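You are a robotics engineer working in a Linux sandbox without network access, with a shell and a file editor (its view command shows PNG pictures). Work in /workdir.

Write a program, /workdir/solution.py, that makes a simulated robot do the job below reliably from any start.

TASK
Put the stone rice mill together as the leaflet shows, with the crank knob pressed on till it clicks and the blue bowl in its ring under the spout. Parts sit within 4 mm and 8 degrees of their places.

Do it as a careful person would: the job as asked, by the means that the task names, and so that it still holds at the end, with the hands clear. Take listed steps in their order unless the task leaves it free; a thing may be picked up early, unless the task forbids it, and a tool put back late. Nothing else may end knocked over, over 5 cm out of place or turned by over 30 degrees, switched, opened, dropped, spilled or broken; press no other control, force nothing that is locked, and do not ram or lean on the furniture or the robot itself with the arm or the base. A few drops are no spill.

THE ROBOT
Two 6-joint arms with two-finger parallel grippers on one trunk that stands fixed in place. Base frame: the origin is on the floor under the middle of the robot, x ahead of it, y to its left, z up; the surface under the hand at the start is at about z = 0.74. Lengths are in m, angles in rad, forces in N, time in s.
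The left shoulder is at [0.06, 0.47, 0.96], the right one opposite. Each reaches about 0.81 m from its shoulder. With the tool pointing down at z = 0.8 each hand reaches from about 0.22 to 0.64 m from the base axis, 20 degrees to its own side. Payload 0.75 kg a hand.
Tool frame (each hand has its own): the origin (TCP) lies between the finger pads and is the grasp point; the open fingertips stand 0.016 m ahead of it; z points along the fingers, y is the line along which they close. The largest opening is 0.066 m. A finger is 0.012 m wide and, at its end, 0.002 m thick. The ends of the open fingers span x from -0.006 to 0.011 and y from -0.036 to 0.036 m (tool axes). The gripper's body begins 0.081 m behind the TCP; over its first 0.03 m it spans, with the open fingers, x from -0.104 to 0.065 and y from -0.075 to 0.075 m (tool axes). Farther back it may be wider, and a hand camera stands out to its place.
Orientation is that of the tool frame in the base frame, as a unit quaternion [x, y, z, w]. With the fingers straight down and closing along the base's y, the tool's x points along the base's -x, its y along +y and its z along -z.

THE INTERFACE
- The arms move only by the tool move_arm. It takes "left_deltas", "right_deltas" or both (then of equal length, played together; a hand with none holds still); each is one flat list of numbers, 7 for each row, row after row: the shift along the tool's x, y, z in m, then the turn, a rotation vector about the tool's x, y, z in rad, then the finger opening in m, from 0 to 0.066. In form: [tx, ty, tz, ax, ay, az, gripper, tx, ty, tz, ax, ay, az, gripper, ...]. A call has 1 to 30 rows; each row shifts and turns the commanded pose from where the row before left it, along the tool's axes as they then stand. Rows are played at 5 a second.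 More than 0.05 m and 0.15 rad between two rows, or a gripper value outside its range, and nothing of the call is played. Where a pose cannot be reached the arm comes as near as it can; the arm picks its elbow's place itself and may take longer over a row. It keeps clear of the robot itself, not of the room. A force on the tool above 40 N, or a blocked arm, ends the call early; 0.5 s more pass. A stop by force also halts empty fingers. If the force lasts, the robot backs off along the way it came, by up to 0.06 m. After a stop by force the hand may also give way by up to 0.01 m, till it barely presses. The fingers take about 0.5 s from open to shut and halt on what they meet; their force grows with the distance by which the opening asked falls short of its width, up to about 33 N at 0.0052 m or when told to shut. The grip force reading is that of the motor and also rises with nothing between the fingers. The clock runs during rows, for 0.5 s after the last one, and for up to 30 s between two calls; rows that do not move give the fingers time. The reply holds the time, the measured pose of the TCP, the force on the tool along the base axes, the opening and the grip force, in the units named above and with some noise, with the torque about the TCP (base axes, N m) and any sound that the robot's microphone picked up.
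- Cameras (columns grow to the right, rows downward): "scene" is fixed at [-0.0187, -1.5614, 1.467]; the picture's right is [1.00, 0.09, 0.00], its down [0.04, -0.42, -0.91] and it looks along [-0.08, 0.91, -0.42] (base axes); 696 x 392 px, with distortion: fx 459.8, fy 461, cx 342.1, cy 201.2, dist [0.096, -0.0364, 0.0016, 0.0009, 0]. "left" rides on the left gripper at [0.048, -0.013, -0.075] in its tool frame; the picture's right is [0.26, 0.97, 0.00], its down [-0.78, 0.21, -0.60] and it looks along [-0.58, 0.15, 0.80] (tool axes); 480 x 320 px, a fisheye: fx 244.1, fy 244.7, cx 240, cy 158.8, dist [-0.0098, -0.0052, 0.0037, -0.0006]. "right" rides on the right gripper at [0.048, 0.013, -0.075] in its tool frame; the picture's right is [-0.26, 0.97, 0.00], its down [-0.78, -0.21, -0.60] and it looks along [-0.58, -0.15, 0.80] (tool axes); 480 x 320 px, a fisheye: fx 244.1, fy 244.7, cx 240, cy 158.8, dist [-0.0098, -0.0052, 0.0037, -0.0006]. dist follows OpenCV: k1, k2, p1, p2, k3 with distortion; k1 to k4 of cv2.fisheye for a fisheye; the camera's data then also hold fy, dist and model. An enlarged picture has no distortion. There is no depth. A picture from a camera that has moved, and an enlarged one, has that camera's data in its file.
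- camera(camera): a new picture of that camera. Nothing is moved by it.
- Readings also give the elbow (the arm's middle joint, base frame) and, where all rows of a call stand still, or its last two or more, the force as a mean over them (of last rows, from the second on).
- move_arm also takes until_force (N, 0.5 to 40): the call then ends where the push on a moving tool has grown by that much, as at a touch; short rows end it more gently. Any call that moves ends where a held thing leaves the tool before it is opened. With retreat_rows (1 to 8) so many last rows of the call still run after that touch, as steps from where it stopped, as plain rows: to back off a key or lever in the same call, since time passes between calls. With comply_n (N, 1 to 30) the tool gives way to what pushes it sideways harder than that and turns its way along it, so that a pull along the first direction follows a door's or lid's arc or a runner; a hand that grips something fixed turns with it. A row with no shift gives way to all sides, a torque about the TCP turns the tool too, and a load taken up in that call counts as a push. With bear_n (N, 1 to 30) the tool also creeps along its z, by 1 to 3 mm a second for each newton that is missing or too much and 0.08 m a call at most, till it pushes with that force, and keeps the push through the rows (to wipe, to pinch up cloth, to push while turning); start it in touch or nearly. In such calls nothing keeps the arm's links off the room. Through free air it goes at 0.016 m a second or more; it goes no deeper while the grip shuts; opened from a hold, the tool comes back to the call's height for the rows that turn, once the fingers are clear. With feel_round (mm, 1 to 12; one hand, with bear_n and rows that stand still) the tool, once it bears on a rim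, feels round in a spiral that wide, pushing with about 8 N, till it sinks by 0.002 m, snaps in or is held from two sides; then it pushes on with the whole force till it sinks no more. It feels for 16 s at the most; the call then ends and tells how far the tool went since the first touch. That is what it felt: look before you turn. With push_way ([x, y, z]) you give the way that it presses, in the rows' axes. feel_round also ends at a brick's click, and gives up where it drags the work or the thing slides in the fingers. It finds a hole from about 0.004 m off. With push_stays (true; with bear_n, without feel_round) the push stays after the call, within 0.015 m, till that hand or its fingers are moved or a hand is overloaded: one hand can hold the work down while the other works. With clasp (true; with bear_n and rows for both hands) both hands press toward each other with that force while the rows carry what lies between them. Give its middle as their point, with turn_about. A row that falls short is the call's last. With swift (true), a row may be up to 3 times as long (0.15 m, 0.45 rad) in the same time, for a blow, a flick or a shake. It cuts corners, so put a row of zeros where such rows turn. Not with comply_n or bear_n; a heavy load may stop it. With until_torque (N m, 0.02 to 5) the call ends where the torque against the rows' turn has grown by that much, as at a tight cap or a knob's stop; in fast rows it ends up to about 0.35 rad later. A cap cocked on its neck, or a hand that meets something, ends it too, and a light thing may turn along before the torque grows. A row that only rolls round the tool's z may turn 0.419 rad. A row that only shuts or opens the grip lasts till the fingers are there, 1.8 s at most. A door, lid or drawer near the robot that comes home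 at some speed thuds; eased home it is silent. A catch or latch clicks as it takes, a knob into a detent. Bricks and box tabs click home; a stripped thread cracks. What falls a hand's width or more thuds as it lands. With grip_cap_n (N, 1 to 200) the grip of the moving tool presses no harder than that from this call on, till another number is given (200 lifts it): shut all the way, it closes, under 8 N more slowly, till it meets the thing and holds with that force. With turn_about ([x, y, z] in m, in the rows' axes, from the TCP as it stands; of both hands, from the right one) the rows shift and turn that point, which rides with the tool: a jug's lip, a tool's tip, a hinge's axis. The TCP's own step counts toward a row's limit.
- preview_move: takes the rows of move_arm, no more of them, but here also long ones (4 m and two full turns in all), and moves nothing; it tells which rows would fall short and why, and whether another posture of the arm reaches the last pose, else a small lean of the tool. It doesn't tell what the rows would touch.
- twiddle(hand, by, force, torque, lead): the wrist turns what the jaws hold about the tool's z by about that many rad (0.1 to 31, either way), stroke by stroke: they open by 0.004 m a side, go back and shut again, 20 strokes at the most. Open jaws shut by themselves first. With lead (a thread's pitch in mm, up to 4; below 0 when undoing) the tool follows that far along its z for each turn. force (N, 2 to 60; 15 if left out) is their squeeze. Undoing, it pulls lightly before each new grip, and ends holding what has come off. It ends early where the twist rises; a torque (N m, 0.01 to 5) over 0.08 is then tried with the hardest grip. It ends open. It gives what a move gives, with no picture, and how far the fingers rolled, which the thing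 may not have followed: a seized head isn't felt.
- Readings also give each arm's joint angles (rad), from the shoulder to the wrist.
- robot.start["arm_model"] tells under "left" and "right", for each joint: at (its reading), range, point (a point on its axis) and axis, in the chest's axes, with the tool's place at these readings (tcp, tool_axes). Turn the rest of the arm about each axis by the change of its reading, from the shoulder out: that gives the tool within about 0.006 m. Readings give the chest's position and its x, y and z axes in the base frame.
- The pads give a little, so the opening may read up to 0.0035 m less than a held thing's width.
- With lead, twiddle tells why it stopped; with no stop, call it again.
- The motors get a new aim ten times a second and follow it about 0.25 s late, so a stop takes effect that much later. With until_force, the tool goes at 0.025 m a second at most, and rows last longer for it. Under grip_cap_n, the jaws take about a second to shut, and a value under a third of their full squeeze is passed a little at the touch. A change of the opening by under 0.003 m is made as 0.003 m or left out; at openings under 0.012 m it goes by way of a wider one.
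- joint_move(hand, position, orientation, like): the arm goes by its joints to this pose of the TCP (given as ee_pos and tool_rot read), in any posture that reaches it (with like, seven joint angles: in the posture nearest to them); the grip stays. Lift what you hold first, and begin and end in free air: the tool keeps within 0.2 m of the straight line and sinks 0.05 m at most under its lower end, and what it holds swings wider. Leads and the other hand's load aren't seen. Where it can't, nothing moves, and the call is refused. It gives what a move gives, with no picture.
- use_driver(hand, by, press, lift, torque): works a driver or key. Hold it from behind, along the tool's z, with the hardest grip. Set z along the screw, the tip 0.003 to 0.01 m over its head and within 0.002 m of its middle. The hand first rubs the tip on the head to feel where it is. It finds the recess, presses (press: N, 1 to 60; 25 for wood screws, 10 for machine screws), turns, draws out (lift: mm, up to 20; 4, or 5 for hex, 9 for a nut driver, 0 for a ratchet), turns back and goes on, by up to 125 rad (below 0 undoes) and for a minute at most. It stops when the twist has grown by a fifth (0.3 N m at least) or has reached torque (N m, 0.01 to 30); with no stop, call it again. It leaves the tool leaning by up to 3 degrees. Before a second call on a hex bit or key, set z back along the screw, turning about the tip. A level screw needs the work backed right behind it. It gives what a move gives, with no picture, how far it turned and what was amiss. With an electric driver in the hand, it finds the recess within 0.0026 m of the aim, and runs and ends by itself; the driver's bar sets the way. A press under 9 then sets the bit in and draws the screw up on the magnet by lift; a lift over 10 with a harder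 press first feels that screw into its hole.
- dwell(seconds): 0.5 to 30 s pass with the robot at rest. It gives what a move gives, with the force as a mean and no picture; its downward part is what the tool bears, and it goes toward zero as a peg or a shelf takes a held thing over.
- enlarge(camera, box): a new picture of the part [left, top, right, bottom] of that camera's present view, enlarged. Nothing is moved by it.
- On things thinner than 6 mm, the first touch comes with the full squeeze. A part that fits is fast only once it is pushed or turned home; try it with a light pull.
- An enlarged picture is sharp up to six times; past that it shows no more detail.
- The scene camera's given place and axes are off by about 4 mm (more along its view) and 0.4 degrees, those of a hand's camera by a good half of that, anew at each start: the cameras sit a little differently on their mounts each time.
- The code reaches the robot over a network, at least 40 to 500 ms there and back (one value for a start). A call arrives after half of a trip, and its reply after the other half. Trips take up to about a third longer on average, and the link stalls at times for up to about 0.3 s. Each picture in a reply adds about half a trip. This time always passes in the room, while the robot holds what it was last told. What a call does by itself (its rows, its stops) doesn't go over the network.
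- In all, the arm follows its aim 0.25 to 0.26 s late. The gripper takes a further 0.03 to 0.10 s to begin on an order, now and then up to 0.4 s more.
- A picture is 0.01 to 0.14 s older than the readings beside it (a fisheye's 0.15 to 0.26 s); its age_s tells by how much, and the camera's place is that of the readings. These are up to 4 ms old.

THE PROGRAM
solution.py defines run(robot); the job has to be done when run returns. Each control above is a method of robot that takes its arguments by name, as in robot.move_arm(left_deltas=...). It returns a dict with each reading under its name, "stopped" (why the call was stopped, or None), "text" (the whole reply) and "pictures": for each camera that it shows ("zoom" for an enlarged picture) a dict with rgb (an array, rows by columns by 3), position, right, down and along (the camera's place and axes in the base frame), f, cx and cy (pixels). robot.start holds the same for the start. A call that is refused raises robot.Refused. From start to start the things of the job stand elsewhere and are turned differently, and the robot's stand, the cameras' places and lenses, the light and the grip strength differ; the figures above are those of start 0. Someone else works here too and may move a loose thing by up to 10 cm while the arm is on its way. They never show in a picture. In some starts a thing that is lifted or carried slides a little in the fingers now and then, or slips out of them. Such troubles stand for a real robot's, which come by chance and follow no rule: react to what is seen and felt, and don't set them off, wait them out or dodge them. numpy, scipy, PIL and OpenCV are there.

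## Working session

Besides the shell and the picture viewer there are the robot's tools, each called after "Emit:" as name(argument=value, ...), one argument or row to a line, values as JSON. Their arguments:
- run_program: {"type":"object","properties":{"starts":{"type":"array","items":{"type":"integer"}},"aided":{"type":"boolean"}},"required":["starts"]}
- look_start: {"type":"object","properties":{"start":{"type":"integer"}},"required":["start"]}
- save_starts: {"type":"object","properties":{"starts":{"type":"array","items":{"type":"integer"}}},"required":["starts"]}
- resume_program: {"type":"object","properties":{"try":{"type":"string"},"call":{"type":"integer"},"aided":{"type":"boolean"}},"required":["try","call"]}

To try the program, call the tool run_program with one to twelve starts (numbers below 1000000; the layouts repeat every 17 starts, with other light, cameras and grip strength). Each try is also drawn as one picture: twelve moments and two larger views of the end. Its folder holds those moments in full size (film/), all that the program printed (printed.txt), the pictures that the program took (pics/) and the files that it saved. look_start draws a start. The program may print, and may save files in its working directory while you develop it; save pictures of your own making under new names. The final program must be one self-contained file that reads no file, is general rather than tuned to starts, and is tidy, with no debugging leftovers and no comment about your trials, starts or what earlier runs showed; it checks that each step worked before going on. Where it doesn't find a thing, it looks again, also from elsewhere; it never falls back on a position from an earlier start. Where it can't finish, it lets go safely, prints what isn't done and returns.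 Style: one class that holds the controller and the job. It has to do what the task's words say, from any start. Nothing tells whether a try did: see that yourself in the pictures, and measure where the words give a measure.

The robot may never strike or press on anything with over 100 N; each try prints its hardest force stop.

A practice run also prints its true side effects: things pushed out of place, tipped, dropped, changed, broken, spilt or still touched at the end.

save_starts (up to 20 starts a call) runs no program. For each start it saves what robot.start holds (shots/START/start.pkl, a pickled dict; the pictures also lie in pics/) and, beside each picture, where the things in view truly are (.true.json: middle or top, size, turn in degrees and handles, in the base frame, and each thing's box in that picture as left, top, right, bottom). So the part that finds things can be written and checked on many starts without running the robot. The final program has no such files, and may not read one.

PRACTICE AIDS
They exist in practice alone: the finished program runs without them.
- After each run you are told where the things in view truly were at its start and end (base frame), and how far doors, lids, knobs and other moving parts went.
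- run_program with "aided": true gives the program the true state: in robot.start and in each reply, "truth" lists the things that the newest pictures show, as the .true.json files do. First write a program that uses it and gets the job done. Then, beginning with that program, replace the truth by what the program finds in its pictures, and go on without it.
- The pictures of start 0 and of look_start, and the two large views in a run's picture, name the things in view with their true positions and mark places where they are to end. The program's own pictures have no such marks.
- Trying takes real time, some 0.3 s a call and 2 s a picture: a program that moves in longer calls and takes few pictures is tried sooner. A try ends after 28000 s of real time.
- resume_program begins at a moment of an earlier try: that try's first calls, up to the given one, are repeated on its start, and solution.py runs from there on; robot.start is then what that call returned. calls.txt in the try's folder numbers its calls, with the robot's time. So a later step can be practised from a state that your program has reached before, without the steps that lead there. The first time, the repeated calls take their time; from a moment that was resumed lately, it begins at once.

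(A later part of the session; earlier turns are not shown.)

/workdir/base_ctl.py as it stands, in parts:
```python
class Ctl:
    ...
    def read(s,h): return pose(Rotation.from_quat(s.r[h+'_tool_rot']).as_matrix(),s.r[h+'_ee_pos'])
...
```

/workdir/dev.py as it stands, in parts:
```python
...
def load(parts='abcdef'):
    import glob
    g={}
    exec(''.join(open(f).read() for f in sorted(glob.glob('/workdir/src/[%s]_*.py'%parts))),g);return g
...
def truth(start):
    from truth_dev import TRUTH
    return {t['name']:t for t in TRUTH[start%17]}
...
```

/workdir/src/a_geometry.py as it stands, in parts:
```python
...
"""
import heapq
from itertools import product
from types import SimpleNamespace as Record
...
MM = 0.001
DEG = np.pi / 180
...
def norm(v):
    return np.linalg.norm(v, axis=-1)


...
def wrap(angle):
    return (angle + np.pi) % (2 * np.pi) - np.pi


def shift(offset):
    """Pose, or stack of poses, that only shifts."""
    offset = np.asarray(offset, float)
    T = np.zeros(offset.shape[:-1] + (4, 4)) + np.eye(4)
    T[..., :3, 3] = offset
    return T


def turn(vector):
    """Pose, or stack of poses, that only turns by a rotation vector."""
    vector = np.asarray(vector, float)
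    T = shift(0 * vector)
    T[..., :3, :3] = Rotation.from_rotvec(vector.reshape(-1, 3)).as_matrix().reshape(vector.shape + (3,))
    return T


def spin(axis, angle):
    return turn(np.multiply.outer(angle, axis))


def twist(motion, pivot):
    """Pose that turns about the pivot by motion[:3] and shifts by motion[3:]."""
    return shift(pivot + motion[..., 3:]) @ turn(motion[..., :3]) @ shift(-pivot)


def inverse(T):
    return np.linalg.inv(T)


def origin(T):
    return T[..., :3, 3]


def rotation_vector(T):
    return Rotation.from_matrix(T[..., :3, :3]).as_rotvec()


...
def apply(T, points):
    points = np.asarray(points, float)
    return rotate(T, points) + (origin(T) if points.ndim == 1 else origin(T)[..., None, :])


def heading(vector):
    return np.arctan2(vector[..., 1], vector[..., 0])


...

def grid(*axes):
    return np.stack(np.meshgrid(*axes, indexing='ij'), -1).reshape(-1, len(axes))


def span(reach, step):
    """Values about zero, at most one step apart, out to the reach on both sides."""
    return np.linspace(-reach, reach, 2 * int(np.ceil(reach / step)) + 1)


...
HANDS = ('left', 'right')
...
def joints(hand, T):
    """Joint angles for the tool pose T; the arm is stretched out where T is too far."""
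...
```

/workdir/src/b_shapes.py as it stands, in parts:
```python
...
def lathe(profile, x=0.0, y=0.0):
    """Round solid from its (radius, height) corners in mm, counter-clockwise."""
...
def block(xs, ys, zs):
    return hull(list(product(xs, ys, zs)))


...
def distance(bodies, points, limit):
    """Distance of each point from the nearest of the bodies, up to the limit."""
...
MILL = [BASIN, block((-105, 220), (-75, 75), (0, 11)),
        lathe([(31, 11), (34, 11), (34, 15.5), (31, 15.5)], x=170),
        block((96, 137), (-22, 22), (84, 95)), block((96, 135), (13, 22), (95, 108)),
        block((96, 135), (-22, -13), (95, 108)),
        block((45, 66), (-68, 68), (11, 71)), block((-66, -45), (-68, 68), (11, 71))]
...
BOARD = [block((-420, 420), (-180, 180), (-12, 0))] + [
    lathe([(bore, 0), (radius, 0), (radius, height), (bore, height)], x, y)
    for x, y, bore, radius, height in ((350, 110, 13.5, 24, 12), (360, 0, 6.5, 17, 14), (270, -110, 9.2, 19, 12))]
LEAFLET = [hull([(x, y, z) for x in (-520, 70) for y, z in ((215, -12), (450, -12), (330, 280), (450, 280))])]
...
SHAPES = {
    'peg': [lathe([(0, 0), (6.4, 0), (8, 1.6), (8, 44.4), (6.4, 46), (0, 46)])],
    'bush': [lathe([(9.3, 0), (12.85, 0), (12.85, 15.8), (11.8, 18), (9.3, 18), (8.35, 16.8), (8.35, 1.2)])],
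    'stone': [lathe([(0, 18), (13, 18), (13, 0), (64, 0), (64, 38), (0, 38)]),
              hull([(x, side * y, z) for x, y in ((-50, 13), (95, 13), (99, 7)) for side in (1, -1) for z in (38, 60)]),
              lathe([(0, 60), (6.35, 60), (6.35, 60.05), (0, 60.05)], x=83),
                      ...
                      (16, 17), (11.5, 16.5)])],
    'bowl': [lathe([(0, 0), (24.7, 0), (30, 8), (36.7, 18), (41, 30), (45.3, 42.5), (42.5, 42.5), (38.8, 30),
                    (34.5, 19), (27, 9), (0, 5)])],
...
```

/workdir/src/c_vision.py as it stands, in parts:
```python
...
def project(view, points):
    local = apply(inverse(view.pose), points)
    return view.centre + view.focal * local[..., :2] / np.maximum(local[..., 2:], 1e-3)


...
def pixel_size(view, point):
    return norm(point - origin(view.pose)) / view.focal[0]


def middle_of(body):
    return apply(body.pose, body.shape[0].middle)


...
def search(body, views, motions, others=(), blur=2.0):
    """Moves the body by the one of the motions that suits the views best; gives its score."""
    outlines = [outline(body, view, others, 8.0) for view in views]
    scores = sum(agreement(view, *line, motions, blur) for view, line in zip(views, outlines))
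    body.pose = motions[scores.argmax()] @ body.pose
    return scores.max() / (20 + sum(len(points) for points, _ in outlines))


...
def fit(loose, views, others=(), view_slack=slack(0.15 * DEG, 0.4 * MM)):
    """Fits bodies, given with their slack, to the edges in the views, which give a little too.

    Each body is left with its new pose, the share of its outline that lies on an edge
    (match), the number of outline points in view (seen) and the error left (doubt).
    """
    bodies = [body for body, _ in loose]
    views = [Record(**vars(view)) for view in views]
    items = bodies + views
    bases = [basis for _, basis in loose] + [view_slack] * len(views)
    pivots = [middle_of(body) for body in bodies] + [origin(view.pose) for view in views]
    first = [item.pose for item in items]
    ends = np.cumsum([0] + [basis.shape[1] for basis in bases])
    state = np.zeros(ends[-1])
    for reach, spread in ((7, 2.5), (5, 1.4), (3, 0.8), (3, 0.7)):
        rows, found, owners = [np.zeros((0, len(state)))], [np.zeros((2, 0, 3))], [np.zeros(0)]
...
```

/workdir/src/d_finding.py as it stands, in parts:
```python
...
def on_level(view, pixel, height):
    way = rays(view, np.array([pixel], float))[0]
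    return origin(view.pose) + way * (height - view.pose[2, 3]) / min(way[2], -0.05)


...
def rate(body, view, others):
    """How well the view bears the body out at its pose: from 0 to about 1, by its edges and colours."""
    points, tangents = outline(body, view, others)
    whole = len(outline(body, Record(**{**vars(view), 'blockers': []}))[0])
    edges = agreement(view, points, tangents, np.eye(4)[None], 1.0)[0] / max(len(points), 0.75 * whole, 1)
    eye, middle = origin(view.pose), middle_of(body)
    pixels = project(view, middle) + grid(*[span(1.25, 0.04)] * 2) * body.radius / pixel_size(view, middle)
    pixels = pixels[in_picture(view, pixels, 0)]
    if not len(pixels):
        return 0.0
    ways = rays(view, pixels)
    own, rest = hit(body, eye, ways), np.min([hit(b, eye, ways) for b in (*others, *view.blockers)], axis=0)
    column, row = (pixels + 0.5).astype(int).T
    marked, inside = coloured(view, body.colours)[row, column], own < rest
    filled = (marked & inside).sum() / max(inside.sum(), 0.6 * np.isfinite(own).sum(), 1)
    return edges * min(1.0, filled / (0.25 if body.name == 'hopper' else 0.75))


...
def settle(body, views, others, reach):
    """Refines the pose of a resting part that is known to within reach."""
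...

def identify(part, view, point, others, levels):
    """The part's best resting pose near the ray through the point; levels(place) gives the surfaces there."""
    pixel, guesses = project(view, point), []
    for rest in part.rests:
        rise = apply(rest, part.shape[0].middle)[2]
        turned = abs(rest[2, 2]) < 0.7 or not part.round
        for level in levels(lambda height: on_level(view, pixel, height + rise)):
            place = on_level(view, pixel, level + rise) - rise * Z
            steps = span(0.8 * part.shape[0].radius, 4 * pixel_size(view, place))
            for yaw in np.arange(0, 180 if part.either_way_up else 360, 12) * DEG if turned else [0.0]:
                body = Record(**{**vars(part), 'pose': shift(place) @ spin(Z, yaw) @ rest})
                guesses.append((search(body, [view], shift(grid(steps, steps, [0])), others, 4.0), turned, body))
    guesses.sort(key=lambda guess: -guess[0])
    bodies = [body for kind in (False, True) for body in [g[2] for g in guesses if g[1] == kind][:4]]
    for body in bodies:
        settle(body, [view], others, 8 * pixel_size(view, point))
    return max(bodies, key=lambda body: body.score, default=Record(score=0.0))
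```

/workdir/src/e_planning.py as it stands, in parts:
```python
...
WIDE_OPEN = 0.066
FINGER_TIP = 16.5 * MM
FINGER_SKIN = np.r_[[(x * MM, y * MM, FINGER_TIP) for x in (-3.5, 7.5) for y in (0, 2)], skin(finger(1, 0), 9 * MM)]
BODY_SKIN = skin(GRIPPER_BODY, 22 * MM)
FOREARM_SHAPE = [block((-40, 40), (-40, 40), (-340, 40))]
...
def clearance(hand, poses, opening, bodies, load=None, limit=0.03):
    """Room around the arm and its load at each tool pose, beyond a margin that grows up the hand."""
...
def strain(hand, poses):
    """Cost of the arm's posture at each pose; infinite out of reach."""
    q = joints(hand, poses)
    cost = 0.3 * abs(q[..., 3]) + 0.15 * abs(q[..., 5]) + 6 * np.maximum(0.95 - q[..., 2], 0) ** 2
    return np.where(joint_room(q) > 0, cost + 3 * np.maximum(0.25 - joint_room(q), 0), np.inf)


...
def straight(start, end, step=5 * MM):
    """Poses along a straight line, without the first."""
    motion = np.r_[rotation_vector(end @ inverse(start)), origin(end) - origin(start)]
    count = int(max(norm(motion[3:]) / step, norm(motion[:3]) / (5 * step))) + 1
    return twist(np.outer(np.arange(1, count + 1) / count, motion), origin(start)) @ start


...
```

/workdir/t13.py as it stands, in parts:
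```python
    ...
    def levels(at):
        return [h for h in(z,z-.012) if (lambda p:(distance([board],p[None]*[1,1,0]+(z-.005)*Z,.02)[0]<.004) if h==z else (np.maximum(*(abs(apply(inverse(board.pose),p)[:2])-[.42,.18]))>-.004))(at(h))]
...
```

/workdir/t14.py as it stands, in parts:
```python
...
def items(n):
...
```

View /tmp/a.png

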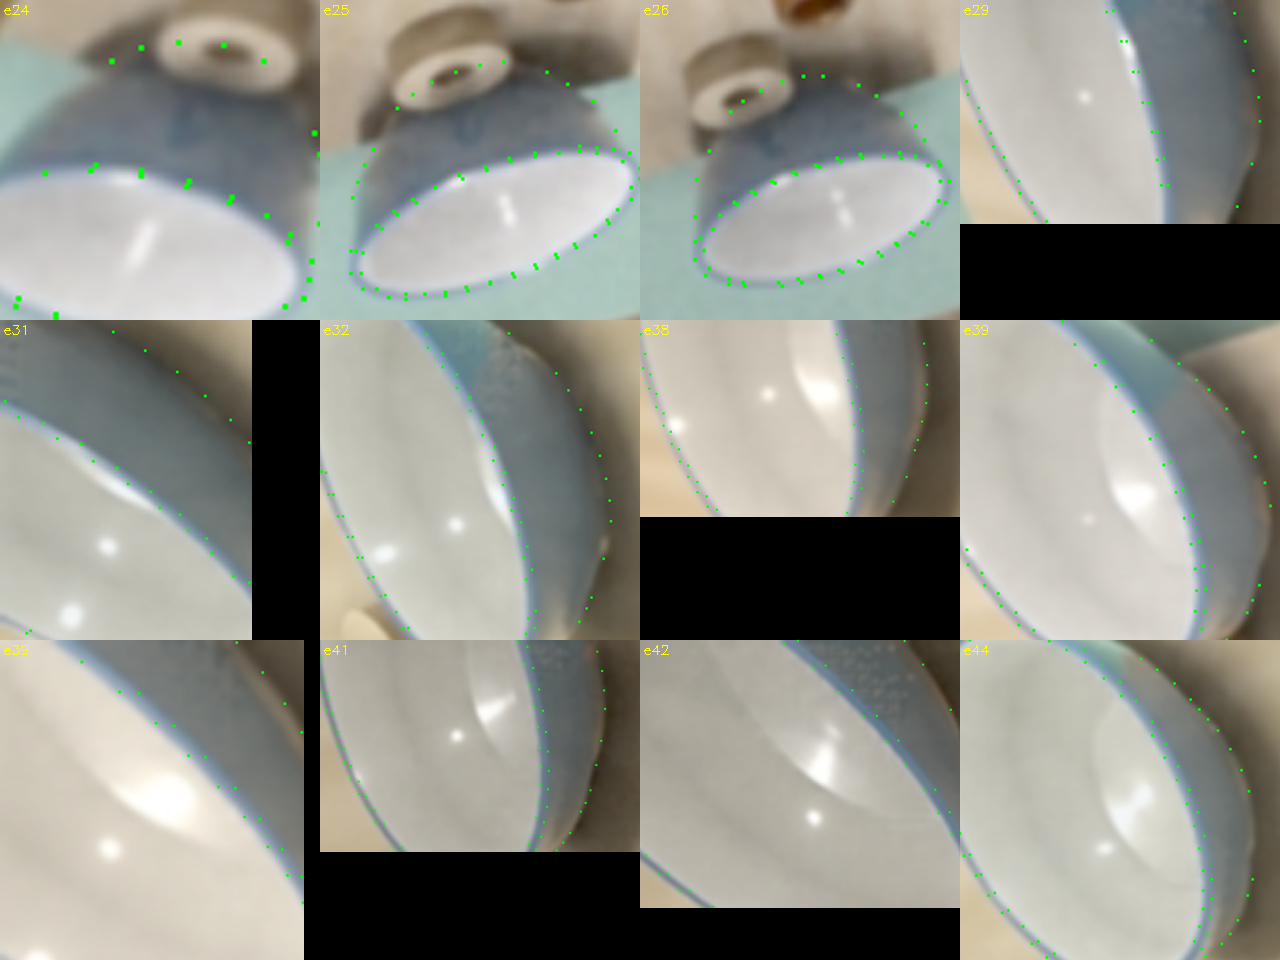

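```bash
cd /workdir; python3 - <<'E'
s=open('src/b_shapes.py').read()
a=s.index("    'bowl': [lathe(")
s=s[:a]+'''    'bowl': [lathe([(0, 0), (25.5, 0), (31, 7), (36.3, 14), (41, 23), (43, 33), (45.1, 42.5), (42.4, 42.5), (40.2, 33),
                    (38.1, 23), (33, 15), (27, 9), (20, 6), (0, 5)])],
}


def resting_pose(shape, tilt):
    """Pose of a shape that rests on z = 0 with its axis tilted, its middle over the origin."""
    r, z = shape[0].corners.T
    middle = apply(spin(Y, tilt), shape[0].middle)
    return shift([-middle[0], 0, -(z * np.cos(tilt) - r * np.sin(tilt)).min()]) @ spin(Y, tilt)


def holds(point, width, depths=(0, 6, 11), lean=0):
    """Ways to hold a part at a point (mm): from both sides, at any tilt about the closing line, deep or shallow."""
    side, tilt, depth = grid([1, -1] if any(point[:2]) else [1], np.arange(-175, 181, 5) * DEG, depths).T
    x, y, z = np.array(point) * MM
    anchor = shift(np.c_[x + 0 * side, y * side, z + 0 * side]) @ spin(X, -lean * DEG * side)
    facing = spin(Z, np.pi * (side < 0) * (y == 0))
    return Record(poses=anchor @ facing @ spin(Y, np.pi - tilt) @ shift(-2 * MM * X - np.outer(depth, Z) * MM),
                  costs=0.04 * (depth - depths[0]), width=width * MM)


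def new_part(name, colours, tilts, grasps, parent, mouth, depth, either_way_up=False):
    """A part, with the colours that mark it, the tilts at which it can rest and the ways to hold it.

    It goes into or onto its parent at the mouth, a point in the parent's frame, by the depth (mm).
    """
    shape = SHAPES[name]
    turns = spin(Z, np.arange(0, 360, 15 if len(shape) == 1 else 360) * DEG)
    flipped = twist(np.r_[np.pi * Y, 0, 0, 0], shape[0].middle) @ turns
    return Record(name=name, shape=shape, colours=colours, grasps=grasps, either_way_up=either_way_up,
                  parent=parent, mouth=np.array(mouth) * MM, depth=depth * MM, round=len(shape) == 1,
                  rests=[resting_pose(shape, tilt * DEG) for tilt in tilts],
                  likenesses=np.concatenate([turns, flipped]) if either_way_up else turns,
                  radius=max(norm(solid.middle - shape[0].middle) + solid.radius for solid in shape),
                  skin=skin(shape, shape[0].radius / 5), pose=None, score=0.0, in_hand=None, seated=False)


def leaflet_parts():
    """The loose parts in the order of the leaflet."""
    return [new_part('peg', ['rosewood'], [0, 90], holds((0, 0, 38), 16, (0, 3, 6, 11)), 'mill', (0, 0, 112), 22, True),
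            new_part('bush', ['bronze'], [0, 90, 180], holds((0, 0, 11), 25.7, (3, 6, 9)), 'peg', (0, 0, 46), 24),
            new_part('stone', ['rosewood', 'grey'], [0], holds((3, 0, 54), 26, (3, 6, 9)), 'mill', (0, 0, 136), 24),
            new_part('pin', ['bamboo'], [0, 95.4], holds((0, 0, 50), 11.8), 'stone', (83, 0, 60), 22),
            new_part('grip', ['red'], [0, 90], holds((0, 0, 36), 26.8), 'pin', (0, 0, 91), 64, True),
            new_part('knob', ['rosewood'], [0, 90, 180], holds((0, 0, 9), 27, (4, 7, 10)), 'pin', (0, 0, 91), 9),
            new_part('hopper', ['grey'], [0, 73.5, 180], holds((0, 0, 61), 58.2, (-4, 0, 5)), 'stone', (0, 38, 38), 16),
            new_part('bowl', ['grey', 'blue'], [0], holds((0, 42.3, 36), 3, (6, 9), 12), 'mill', (170, 0, 15.5), 4)]
'''
open('src/b_shapes.py','w').write(s)

s=open('src/a_geometry.py').read()
s=s.replace("import heapq\n","")
s=s.replace('''def inverse(T):''','''def gap(start, end):
    """The motion that twists one pose, about its origin, into another."""
    return np.r_[rotation_vector(end @ inverse(start)), origin(end) - origin(start)]


def inverse(T):''')
s=s.replace('''def grid(*axes):''','''def changed(record, **fields):
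    return Record(**{**vars(record), **fields})


def grid(*axes):''')
s=s.replace('''def spin(axis, angle):
    return turn(np.multiply.outer(angle, axis))
''','''def spin(axis, angle):
    cross, angle = np.cross(np.eye(3), axis), np.asarray(angle, float)[..., None, None]
    T = np.zeros(angle.shape[:-2] + (4, 4)) + np.eye(4)
    T[..., :3, :3] += np.sin(angle) * cross + (1 - np.cos(angle)) * (cross @ cross)
    return T
''')
open('src/a_geometry.py','w').write(s)

s=open('src/c_vision.py').read()
s=s.replace("views = [Record(**vars(view)) for view in views]","views = [changed(view) for view in views]")
open('src/c_vision.py','w').write(s)

s=open('src/d_finding.py').read()
s=s.replace("Record(**{**vars(view), 'blockers': []})","changed(view, blockers=[])")
a=s.index("def identify(")
s=s[:a]+'''def supported(place, bodies):
    """Whether the place lies on a top face of one of the bodies."""
    below, above = distance(bodies, place + np.outer([-1 * MM, 6 * MM], Z), 0.01)
    return below < 3 * MM < above


def identify(part, view, point, others, levels):
    """The part's best resting pose near the ray through the point, on a top face at one of the levels."""
    pixel, guesses = project(view, point), {}
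    for (kind, rest), level in product(enumerate(part.rests), levels):
        rise = apply(rest, part.shape[0].middle)[2]
        place = on_level(view, pixel, level + rise) - rise * Z
        if not supported(place, others):
            continue
        turned = abs(rest[2, 2]) < 0.7 or not part.round
        steps = span(0.9 * part.shape[0].radius, 5 * pixel_size(view, place))
        for yaw in np.arange(0, 180 if part.either_way_up else 360, 15) * DEG if turned else [0.0]:
            body = changed(part, pose=shift(place) @ spin(Z, yaw) @ rest)
            score = search(body, [view], shift(grid(steps, steps, [0])), blur=4.0)
            guesses.setdefault(kind, []).append((score, body))
    best = Record(score=0.0)
    for kind, scored in guesses.items():
        for _, body in sorted(scored, key=lambda guess: -guess[0])[:3]:
            settle(body, [view], others, 8 * pixel_size(view, point))
            body.score *= 1.0 if kind == 0 else 0.9  # most parts stand upright
            best = max(best, body, key=lambda b: b.score)
    return best
'''
open('src/d_finding.py','w').write(s)

s=open('src/e_planning.py').read()
s=s.replace("    motion = np.r_[rotation_vector(end @ inverse(start)), origin(end) - origin(start)]\n","    motion = gap(start, end)\n")
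s+='''

def posture_cost(hand, poses, lift):
    """Cost of working at each tool pose and of coming down to it from lift above."""
    lean = np.arccos(np.clip(-poses[..., 2, 2], -1, 1))
    cost, fair = np.full(lean.shape, np.inf), (lean < 61 * DEG) & (abs(poses[..., 2, 1]) < 0.25)
    if fair.any():
        cost[fair] = (0.8 * lean[fair] ** 2 + 0.5 * np.maximum(poses[fair][:, 2, 0], 0)
                      + np.maximum(strain(hand, poses[fair]), strain(hand, shift(lift * Z) @ poses[fair])))
    return cost


def best_hold(hand, part, place, grasp, bodies):
    """The cheapest clear way to hold the part by the grasp at the place: its cost, tool pose and opening."""
    poses = place.poses @ grasp
    costs = posture_cost(hand, poses, place.lift) + place.costs
    best = Record(cost=np.inf)
    for i in np.argsort(costs):
        for extra in (24 * MM, 12 * MM):
            if costs[i] < best.cost:
                opening = min(part.grasps.width + extra, WIDE_OPEN)
                way = shift(np.outer([0, 0.012, 0.03], Z)) @ poses[i]
                room = clearance(hand, way, opening, [*bodies, changed(part, pose=place.poses[i])], limit=8 * MM).min()
                cost = costs[i] + 0.8 * max(0, 1 - room / (6 * MM)) ** 2 + 0.2 * (extra < 20 * MM)
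                if room > 0.3 * MM and cost < best.cost:
                    best = Record(cost=cost, hand=hand, tool=poses[i], pose=place.poses[i], opening=opening)
    return best


def resting_place(part, pose, cost=0.0):
    return Record(poses=pose @ part.likenesses, costs=cost, lift=0.05, seat=False)


def free_places(part, board, bodies):
    """Ways to set the part down on the board, at a few roomy spots within reach."""
    spots = apply(board.pose, grid(span(0.37, 0.015), span(0.14, 0.015), [0]))
    blockers = [changed(body, shape=body.shape[1:]) if body is board else body for body in bodies]
    room = distance(blockers, spots + np.array([[[0, 0, 0.01]], [[0, 0, 0.05]]]), 0.13).min(0)
    worth = np.minimum(room, part.shape[0].radius + 0.05)
    anchors = [(0.3, 0), (0.33, 0.13), (0.33, -0.13), (0.42, 0.33), (0.42, -0.33), (0.5, 0.2), (0.5, -0.2)]
    anchors += [middle_of(part)[:2]]
    places = []
    for spot in spots[list({(worth - 0.4 * norm(spots[:, :2] - anchor)).argmax() for anchor in anchors})]:
        for rest in part.rests:
            lying = abs(rest[2, 2]) < 0.7
            for yaw in np.arange(0, 360, 20) * DEG if lying or not part.round else [0.0]:
                pose = shift(spot) @ spin(Z, yaw) @ rest
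                gap_left = distance(blockers, apply(pose, part.skin) + 0.02 * Z * [[[0]], [[1]]], 0.02).min()
                if gap_left > 8 * MM:
                    places.append(resting_place(part, pose, 1.5 * lying + 40 * (0.02 - gap_left)))
    return places


def plan_carry(part, places, bodies):
    """First leg of the cheapest chain of carries from the first place to the last: how to pick up, and where to.

    The chain is sought with costs that leave out the obstacles, which are then looked at only along it.
    """
    holds = list(product(HANDS, part.grasps.poses))
    extra = np.tile(part.grasps.costs, 2)
    table = np.array([np.concatenate([(posture_cost(hand, place.poses[:, None] @ part.grasps.poses, place.lift)
                                       + np.reshape(place.costs, (-1, 1))).min(0) for hand in HANDS])
                      for place in places]) + extra
    checked = {}
    while True:
        reached, chains = np.r_[0, np.full(len(places) - 1, np.inf)], [[] for _ in places]
        for _ in range(4):
            taken = reached[:-1, None] + table[:-1]
            totals = taken.min(0) + table + CARRY_COST
            for p in np.flatnonzero(totals.min(1) < reached)[::-1]:
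                k = totals[p].argmin()
                source = taken[:, k].argmin()
                reached[p], chains[p] = totals[p, k], chains[source] + [(source, k), (p, k)]
        unchecked = [link for link in chains[-1] if link not in checked]
        if not unchecked:
            chain = chains[-1]
            return Record(cost=reached[-1], hold=checked[chain[0]], place=places[chain[1][0]]) if chain else None
        for p, k in unchecked:
            checked[p, k] = best_hold(holds[k][0], part, places[p], holds[k][1], bodies)
            table[p, k] = checked[p, k].cost + extra[k]
'''
s=s.replace("FINGER_TIP = 16.5 * MM\n","FINGER_TIP = 16.5 * MM\nCARRY_COST = 1.2\n")
open('src/e_planning.py','w').write(s)
E
cat > t16.py <<'E'
from dev import *
import time
G=load('abcde');globals().update(G)
NAMES={'peg':'pivot peg','bush':'bronze bush','stone':'top stone','pin':'crank pin','grip':'crank grip','knob':'crank knob','hopper':'rice hopper','bowl':'small blue bowl'}
H=dict(peg=46,bush=18,stone=60,pin=91,grip=55,knob=21,hopper=66,bowl=43)
def world(s):
    tr=truth(s);m=tr['mill base'];mill=Record(shape=MILL,pose=shift([*m['centre'][:2],0.752])@spin(Z,m['yaw']*DEG)@shift([-0.0575,0,0]))
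    b=tr['mill board'];board=Record(shape=BOARD,pose=shift([*b['centre'][:2],.752])@spin(Z,b['yaw']*DEG))
    parts={p.name:p for p in leaflet_parts()}
    for n,p in parts.items():
        t=tr[NAMES[n]];tilt=t['tilt'] if t['tilt']>5 else 0;rest=min(p.rests,key=lambda r:abs(np.arccos(r[2,2])/DEG-tilt))
        c=np.array(t['centre']);c[2]=.752 if supported(c*[1,1,0]+.752*Z,[board]) else .74
        if n=='hopper' and tilt: t=dict(t,yaw=-90)
        p.pose=shift(c)@spin(Z,(t['yaw']-90*(tilt>0))*DEG)@rest@shift([-0.0175*(n=='stone'),0,0])
    return mill,board,parts
if __name__=='__main__':
  for s in map(int,sys.argv[1:]):
    mill,board,parts=world(s);table=Record(shape=[block((150,1000),(-1000,1000),(-40,0))],pose=shift(.74*Z));txt=''
    for n,p in parts.items():
        par=mill if p.parent=='mill' else parts[p.parent];seat=shift(apply(par.pose,p.mouth)-p.depth*Z)@spin(Z,heading(-mill.pose[:3,0]))
        yaws=wrap(np.arange(0,360,15 if p.round else 5)*DEG)
        goal=Record(poses=seat@spin(Z,yaws),costs=0*yaws if p.round else 0.6*abs(yaws)+0.8*(yaws!=0),lift=p.depth+.03,seat=True)
        txt+='\n  %-6s'%n
        for leg in range(4):
            bodies=[mill,board,Record(shape=LEAFLET,pose=board.pose)]+[q for q in parts.values() if q is not p];t=time.time()
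            pl=plan_carry(p,[resting_place(p,p.pose),goal],[table]+bodies)
            if pl is None or pl.cost>2*CARRY_COST+1: pl=plan_carry(p,[resting_place(p,p.pose),*free_places(p,board,bodies),goal],[table]+bodies)
            if pl is None: txt+=' NONE';break
            h=pl.hold;g=inverse(h.pose)@h.tool;d=best_hold(h.hand,p,pl.place,g,[table]+bodies)
            f=lambda T:'%.0f°%s j4 %.1f'%(np.arccos(-T[2,2])/DEG,'^' if T[2,0]>.02 else '',joints(h.hand,T)[3])
            txt+=' | %s %.1f [%s o%.0f]>[%s %s] %.0fs'%(h.hand[0],pl.cost,f(h.tool),h.opening/MM,f(d.tool),('yaw%.0f'%(heading((inverse(seat)@d.pose)[:3,0])/DEG) if n=='stone' else '') if pl.place.seat else '%s t%.0f'%(origin(d.pose)[:2],np.arccos(d.pose[2,2])/DEG),time.time()-t)
            p.pose=d.pose
            if pl.place.seat: break
        p.pose=seat
    print(s,txt,flush=True)
E
export OMP_NUM_THREADS=1; timeout 500 python3 t16.py 0 4 > /tmp/o1 2>&1 & timeout 500 python3 t16.py 15 14 >/tmp/o2 2>&1; wait; cat /tmp/o1 /tmp/o2
```

```text
0 
  peg    | r 5.0 [35°^ j4 0.7 o40]>[55° j4 1.1 ] 7s
  bush   | r 2.8 [15° j4 0.5 o50]>[15° j4 0.0 ] 6s
  stone  | l 3.7 [45° j4 -1.2 o50]>[45° j4 -0.7 yaw-0] 1s
  pin    | r 2.8 [40° j4 0.9 o36]>[40° j4 -0.1 ] 0s
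  grip   | l 2.2 [30° j4 0.4 o51]>[30° j4 0.0 ] 0s
  knob   | l 3.2 [25° j4 -0.5 o51]>[25° j4 0.0 ] 2s
  hopper | r 1.9 [15° j4 0.1 o66]>[15° j4 -0.1 ] 0s
  bowl   | r 1.5 [12° j4 0.3 o27]>[12° j4 0.2 ] 0s
4 
  peg    | r 3.4 [0° j4 0.0 o40]>[0° j4 0.0 [ 0.31 -0.1 ] t0] 3s | l 2.1 [20° j4 0.1 o40]>[20° j4 0.1 ] 1s
  bush   | r 4.9 [0° j4 -0.0 o50]>[0° j4 0.0 [ 0.31 -0.1 ] t0] 14s | l 2.9 [20° j4 -0.1 o50]>[20° j4 0.1 ] 3s
  stone  | l 2.1 [10° j4 0.2 o50]>[10° j4 -0.1 yaw0] 0s
  pin    | r 2.7 [0° j4 0.0 o36]>[0° j4 0.0 [ 0.31 -0.1 ] t0] 0s | l 1.5 [20° j4 0.1 o36]>[20° j4 -0.0 ] 0s
  grip   | l 1.4 [10° j4 0.1 o51]>[10° j4 -0.0 ] 0s
  knob   | l 2.1 [5° j4 -0.0 o51]>[5° j4 -0.0 ] 3s
  hopper | r 3.6 [19°^ j4 -0.2 o66]>[55° j4 0.1 ] 1s
  bowl   | r 1.5 [13° j4 0.2 o27]>[13° j4 0.2 ] 0s
15 
  peg    | r 7.1 [35°^ j4 1.6 o40]>[55° j4 1.3 [0.36 0.05] t0] 14s | l 1.7 [0° j4 -0.0 o40]>[0° j4 -0.0 ] 2s
  bush   | l 2.6 [15° j4 -0.0 o50]>[15° j4 -0.0 ] 4s
  stone  | l 1.7 [0° j4 0.0 o50]>[0° j4 -0.0 yaw-0] 0s
  pin    | l 1.2 [0° j4 -0.0 o36]>[0° j4 -0.0 ] 0s
  grip   | l 1.2 [0° j4 0.0 o51]>[0° j4 -0.0 ] 0s
  knob   | l 11.0 [40°^ j4 0.7 o51]>[50° j4 1.0 [0.31 0.05] t90] 10s | l 3.9 [30°^ j4 -0.5 o51]>[60° j4 -0.9 ] 1s
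  hopper | l 3.5 [40° j4 0.3 o66]>[40° j4 0.8 ] 3s
  bowl   | l 1.5 [12° j4 0.3 o27]>[12° j4 0.2 ] 0s
14 
  peg    | r 4.6 [55° j4 -0.8 o40]>[55° j4 0.0 ] 1s
  bush   | l 4.6 [30° j4 -0.2 o50]>[30° j4 -0.1 ] 4s
  stone  | l 5.0 [40° j4 -0.8 o50]>[40° j4 0.1 yaw-125] 1s
  pin    | r 4.1 [5° j4 0.0 o36]>[5° j4 0.0 [ 0.41 -0.15] t0] 0s | l 2.9 [45° j4 0.0 o36]>[45° j4 0.1 ] 0s
  grip   | l 2.4 [35° j4 -0.6 o51]>[35° j4 0.0 ] 0s
  knob   | l 3.4 [30° j4 -0.4 o51]>[30° j4 0.0 ] 4s
  hopper | r 4.2 [55° j4 1.2 o66]>[55° j4 -0.1 ] 1s
  bowl   | r 1.5 [16° j4 0.3 o27]>[16° j4 0.0 ] 0s
```

```bash
cd /workdir; python3 - <<'E'
s=open('src/e_planning.py').read()
a=s.index("def posture_cost");b=s.index("def free_places")
s=s[:a]+'''def posture_cost(hand, poses, place):
    """Cost of working at each tool pose and of coming down to it, with no obstacle but the place's floor."""
    lean = np.arccos(np.clip(-poses[..., 2, 2], -1, 1))
    room = (poses[..., 2, :] @ LOW_POINTS.T - LOW_MARGINS).min(-1) - place.floor
    cost = np.full(lean.shape, np.inf)
    fair = (lean < 61 * DEG) & (abs(poses[..., 2, 1]) < 0.25) & (room > 0)
    if fair.any():
        cost[fair] = (0.5 * lean[fair] ** 2 + lean[fair] ** 4 + 0.5 * np.maximum(poses[fair][:, 2, 0], 0)
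                      + np.maximum(strain(hand, poses[fair]), strain(hand, shift(place.lift * Z) @ poses[fair])))
    return cost + place.costs, cramp(room)


def cramp(room):
    return np.where(room > 0.3 * MM, 0.8 * np.clip(1 - room / (6 * MM), 0, 1) ** 2, np.inf)


def best_hold(hand, part, place, grasp, bodies):
    """The cheapest clear way to hold the part by the grasp at the place: its cost, tool pose and opening."""
    poses = place.poses @ grasp
    costs, least_cramp = posture_cost(hand, poses, place)
    best = Record(cost=np.inf)
    for i, (extra, charge) in product(np.argsort(costs), ((24 * MM, 0.0), (12 * MM, 0.2))):
        if costs[i] + least_cramp[i] + charge < best.cost - 0.05:
            opening = min(part.grasps.width + extra, WIDE_OPEN)
            way = shift(np.outer([0, 0.012, 0.03], Z)) @ poses[i]
            room = clearance(hand, way, opening, [*bodies, changed(part, pose=place.poses[i])], limit=6 * MM).min()
            cost = costs[i] + max(cramp(room), least_cramp[i]) + charge
            if cost < best.cost:
                best = Record(cost=cost, hand=hand, tool=poses[i], pose=place.poses[i], opening=opening)
    return best


def resting_place(part, pose, cost=0.0):
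    return Record(poses=pose @ part.likenesses, costs=cost, lift=0.05, seat=False,
                  floor=apply(pose, part.skin)[:, 2].min())


'''+s[b:]
s=s.replace('''    table = np.array([np.concatenate([(posture_cost(hand, place.poses[:, None] @ part.grasps.poses, place.lift)
                                       + np.reshape(place.costs, (-1, 1))).min(0) for hand in HANDS])
                      for place in places]) + extra
''','''    table = extra + [np.concatenate([sum(posture_cost(hand, place.poses @ part.grasps.poses[:, None], place)).min(1)
                                     for hand in HANDS]) for place in places]
''')
s=s.replace("BODY_SKIN = skin(","LOW_POINTS = np.array([(x * MM, 0, z * MM, 1) for x, z in ((-3.5, 16.5), (7.5, 16.5), (-104, -81), (65, -81))])\nLOW_MARGINS = np.array([0, 0, 6.8, 6.8]) * MM\nBODY_SKIN = skin(")
open('src/e_planning.py','w').write(s)
s=open('t16.py').read()
s=s.replace("seat=True)","seat=True,floor=0.0)")
open('t16.py','w').write(s)
E
export OMP_NUM_THREADS=1; timeout 500 python3 t16.py 0 1 2 3 5 6 7 > /tmp/o1 2>&1 & timeout 500 python3 t16.py 8 9 10 11 12 13 15 16 >/tmp/o2 2>&1; wait; cat /tmp/o1 /tmp/o2 | grep -E '^[0-9]|NONE|\|.*\||[rl] [4-9]\.|[rl] 1[0-9]' | cut -c1-170
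```

```text
0 
  peg    | r 5.6 [35°^ j4 0.7 o40]>[55° j4 1.1 ] 1s
1 
  peg    | r 5.5 [35°^ j4 0.5 o40]>[55° j4 -1.0 ] 1s
  stone  | l 4.1 [35° j4 -0.7 o50]>[35° j4 -0.0 yaw40] 1s
2 
  peg    | r 6.3 [30°^ j4 0.6 o40]>[60° j4 -0.1 ] 2s
  bush   | r 6.6 [10° j4 0.0 o50]>[10° j4 0.0 [ 0.47 -0.08] t0] 1s | l 4.4 [35° j4 0.4 o50]>[35° j4 0.1 ] 1s
  stone  | l 4.4 [30° j4 0.5 o50]>[30° j4 0.1 yaw-45] 1s
  pin    | r 6.8 [5° j4 -0.0 o36]>[5° j4 0.0 [ 0.51 -0.1 ] t0] 1s | l 5.4 [50° j4 0.7 o36]>[50° j4 0.1 ] 1s
  grip   | l 4.7 [50° j4 -1.0 o51]>[50° j4 0.1 ] 1s
  knob   | l 5.0 [50° j4 -0.7 o51]>[50° j4 0.1 ] 1s
  hopper | r 9.8 [40° j4 -0.0 o66]>[40° j4 0.9 [ 0.51 -0.1 ] t0] 2s | l 6.2 [50° j4 0.7 o66]>[50° j4 0.8 ] 2s
3 
  stone  | l 5.3 [0° j4 0.0 o50]>[0° j4 0.0 [0.36 0.05] t0] 1s | r 3.5 [30° j4 -0.0 o50]>[30° j4 0.1 yaw-40] 1s
  pin    | r 3.2 [0° j4 0.0 o36]>[0° j4 0.0 [ 0.36 -0.04] t0] 1s | l 2.0 [30° j4 -0.0 o36]>[30° j4 -0.1 ] 0s
5 
  bush   | r 4.7 [40°^ j4 0.8 o50]>[50° j4 0.8 ] 1s
  stone  | l 5.1 [30° j4 -0.4 o50]>[30° j4 0.0 yaw-130] 1s
  pin    | r 3.0 [15° j4 0.0 o36]>[15° j4 0.0 [0.37 0.05] t0] 1s | l 1.6 [20° j4 -0.1 o36]>[20° j4 -0.1 ] 0s
6 
  bush   | r 5.2 [5° j4 -0.0 o50]>[5° j4 -0.0 [ 0.37 -0.1 ] t0] 1s | l 3.1 [25° j4 0.0 o50]>[25° j4 -0.1 ] 0s
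  pin    | r 3.0 [0° j4 0.0 o36]>[0° j4 -0.0 [ 0.36 -0.11] t0] 1s | l 1.8 [30° j4 0.1 o36]>[30° j4 0.0 ] 0s
  hopper | r 5.1 [40° j4 -0.1 o66]>[40° j4 -0.1 [0.35 0.14] t0] 1s | l 1.7 [15° j4 0.0 o66]>[15° j4 0.1 ] 0s
7 
  peg    | r 4.3 [10° j4 0.0 o40]>[10° j4 0.0 [0.41 0.01] t0] 2s | l 2.8 [30° j4 -0.5 o40]>[30° j4 0.1 ] 0s
  bush   | r 6.1 [15° j4 -0.0 o50]>[15° j4 -0.1 [0.41 0.01] t0] 1s | l 3.6 [30° j4 0.6 o50]>[30° j4 0.1 ] 1s
  stone  | l 4.0 [35° j4 0.2 o50]>[35° j4 -0.0 yaw55] 1s
  pin    | r 3.6 [15° j4 0.4 o36]>[15° j4 0.0 [0.41 0.03] t0] 1s | l 1.9 [25° j4 0.1 o36]>[25° j4 -0.0 ] 0s
  hopper | r 4.5 [25° j4 -0.1 o66]>[25° j4 0.1 [0.41 0.03] t0] 1s | l 2.5 [30° j4 0.5 o66]>[30° j4 0.1 ] 0s
8 
  stone  | l 4.5 [0° j4 -0.0 o50]>[0° j4 -0.0 [0.36 0.1 ] t0] 1s | r 2.8 [35° j4 -0.1 o50]>[35° j4 0.6 yaw0] 0s
  knob   | l 4.4 [45° j4 0.6 o51]>[45° j4 -0.0 ] 1s
9 
  peg    | r 6.1 [35°^ j4 1.1 o40]>[55° j4 0.1 ] 1s
  bush   | r 4.5 [5° j4 -0.1 o50]>[5° j4 -0.0 [0.35 0.  ] t0] 2s | l 2.1 [5° j4 -0.0 o50]>[5° j4 0.0 ] 0s
  pin    | r 2.5 [10° j4 -0.0 o36]>[10° j4 0.0 [0.35 0.  ] t0] 1s | l 1.2 [0° j4 -0.0 o36]>[0° j4 -0.0 ] 0s
  hopper | r 4.6 [25° j4 -0.1 o66]>[25° j4 0.0 [0.35 0.  ] t0] 2s | l 2.1 [15° j4 -0.0 o66]>[15° j4 0.1 ] 1s
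  bowl   NONE
10 
  stone  | l 4.1 [35° j4 -0.6 o50]>[35° j4 -0.0 yaw40] 1s
11 
  peg    | r 5.3 [35°^ j4 0.1 o40]>[55° j4 -0.9 ] 1s
  stone  | l 3.7 [0° j4 -0.0 o50]>[0° j4 0.0 [ 0.31 -0.02] t0] 1s | r 1.8 [10° j4 -0.0 o50]>[10° j4 0.1 yaw0] 0s
  knob   | l 4.4 [40° j4 0.7 o51]>[40° j4 0.1 ] 1s
12 
  stone  | l 5.5 [5° j4 -0.0 o50]>[5° j4 0.1 [0.36 0.02] t0] 1s | r 3.8 [30° j4 -0.6 o50]>[30° j4 0.1 yaw-45] 1s
  pin    | r 3.3 [0° j4 -0.0 o36]>[0° j4 -0.0 [ 0.36 -0.11] t0] 1s | l 2.0 [35° j4 0.1 o36]>[35° j4 -0.0 ] 0s
13 
  peg    | r 5.6 [35°^ j4 0.8 o40]>[55° j4 -0.8 ] 1s
  bush   | r 4.6 [45° j4 0.7 o50]>[45° j4 -0.1 ] 1s
  pin    | r 2.8 [0° j4 -0.0 o36]>[0° j4 -0.0 [ 0.36 -0.09] t0] 1s | l 1.6 [25° j4 0.0 o36]>[25° j4 0.0 ] 0s
15 
  peg    | r 7.7 [35°^ j4 1.6 o40]>[55° j4 1.3 [0.36 0.05] t0] 3s | l 1.7 [0° j4 -0.0 o40]>[0° j4 -0.0 ] 2s
  knob   | l 12.0 [40°^ j4 0.7 o51]>[50° j4 1.0 [0.31 0.05] t90] 1s | l 4.6 [35°^ j4 -0.6 o51]>[55° j4 -0.9 ] 1s
16 
  stone  | l 5.7 [0° j4 -0.0 o50]>[0° j4 0.0 [0.36 0.07] t0] 1s | r 4.0 [35° j4 -0.5 o50]>[35° j4 0.0 yaw-45] 0s
  pin    | r 3.3 [0° j4 -0.0 o36]>[0° j4 -0.0 [ 0.37 -0.12] t0] 1s | l 2.1 [30° j4 0.0 o36]>[30° j4 -0.1 ] 0s
```

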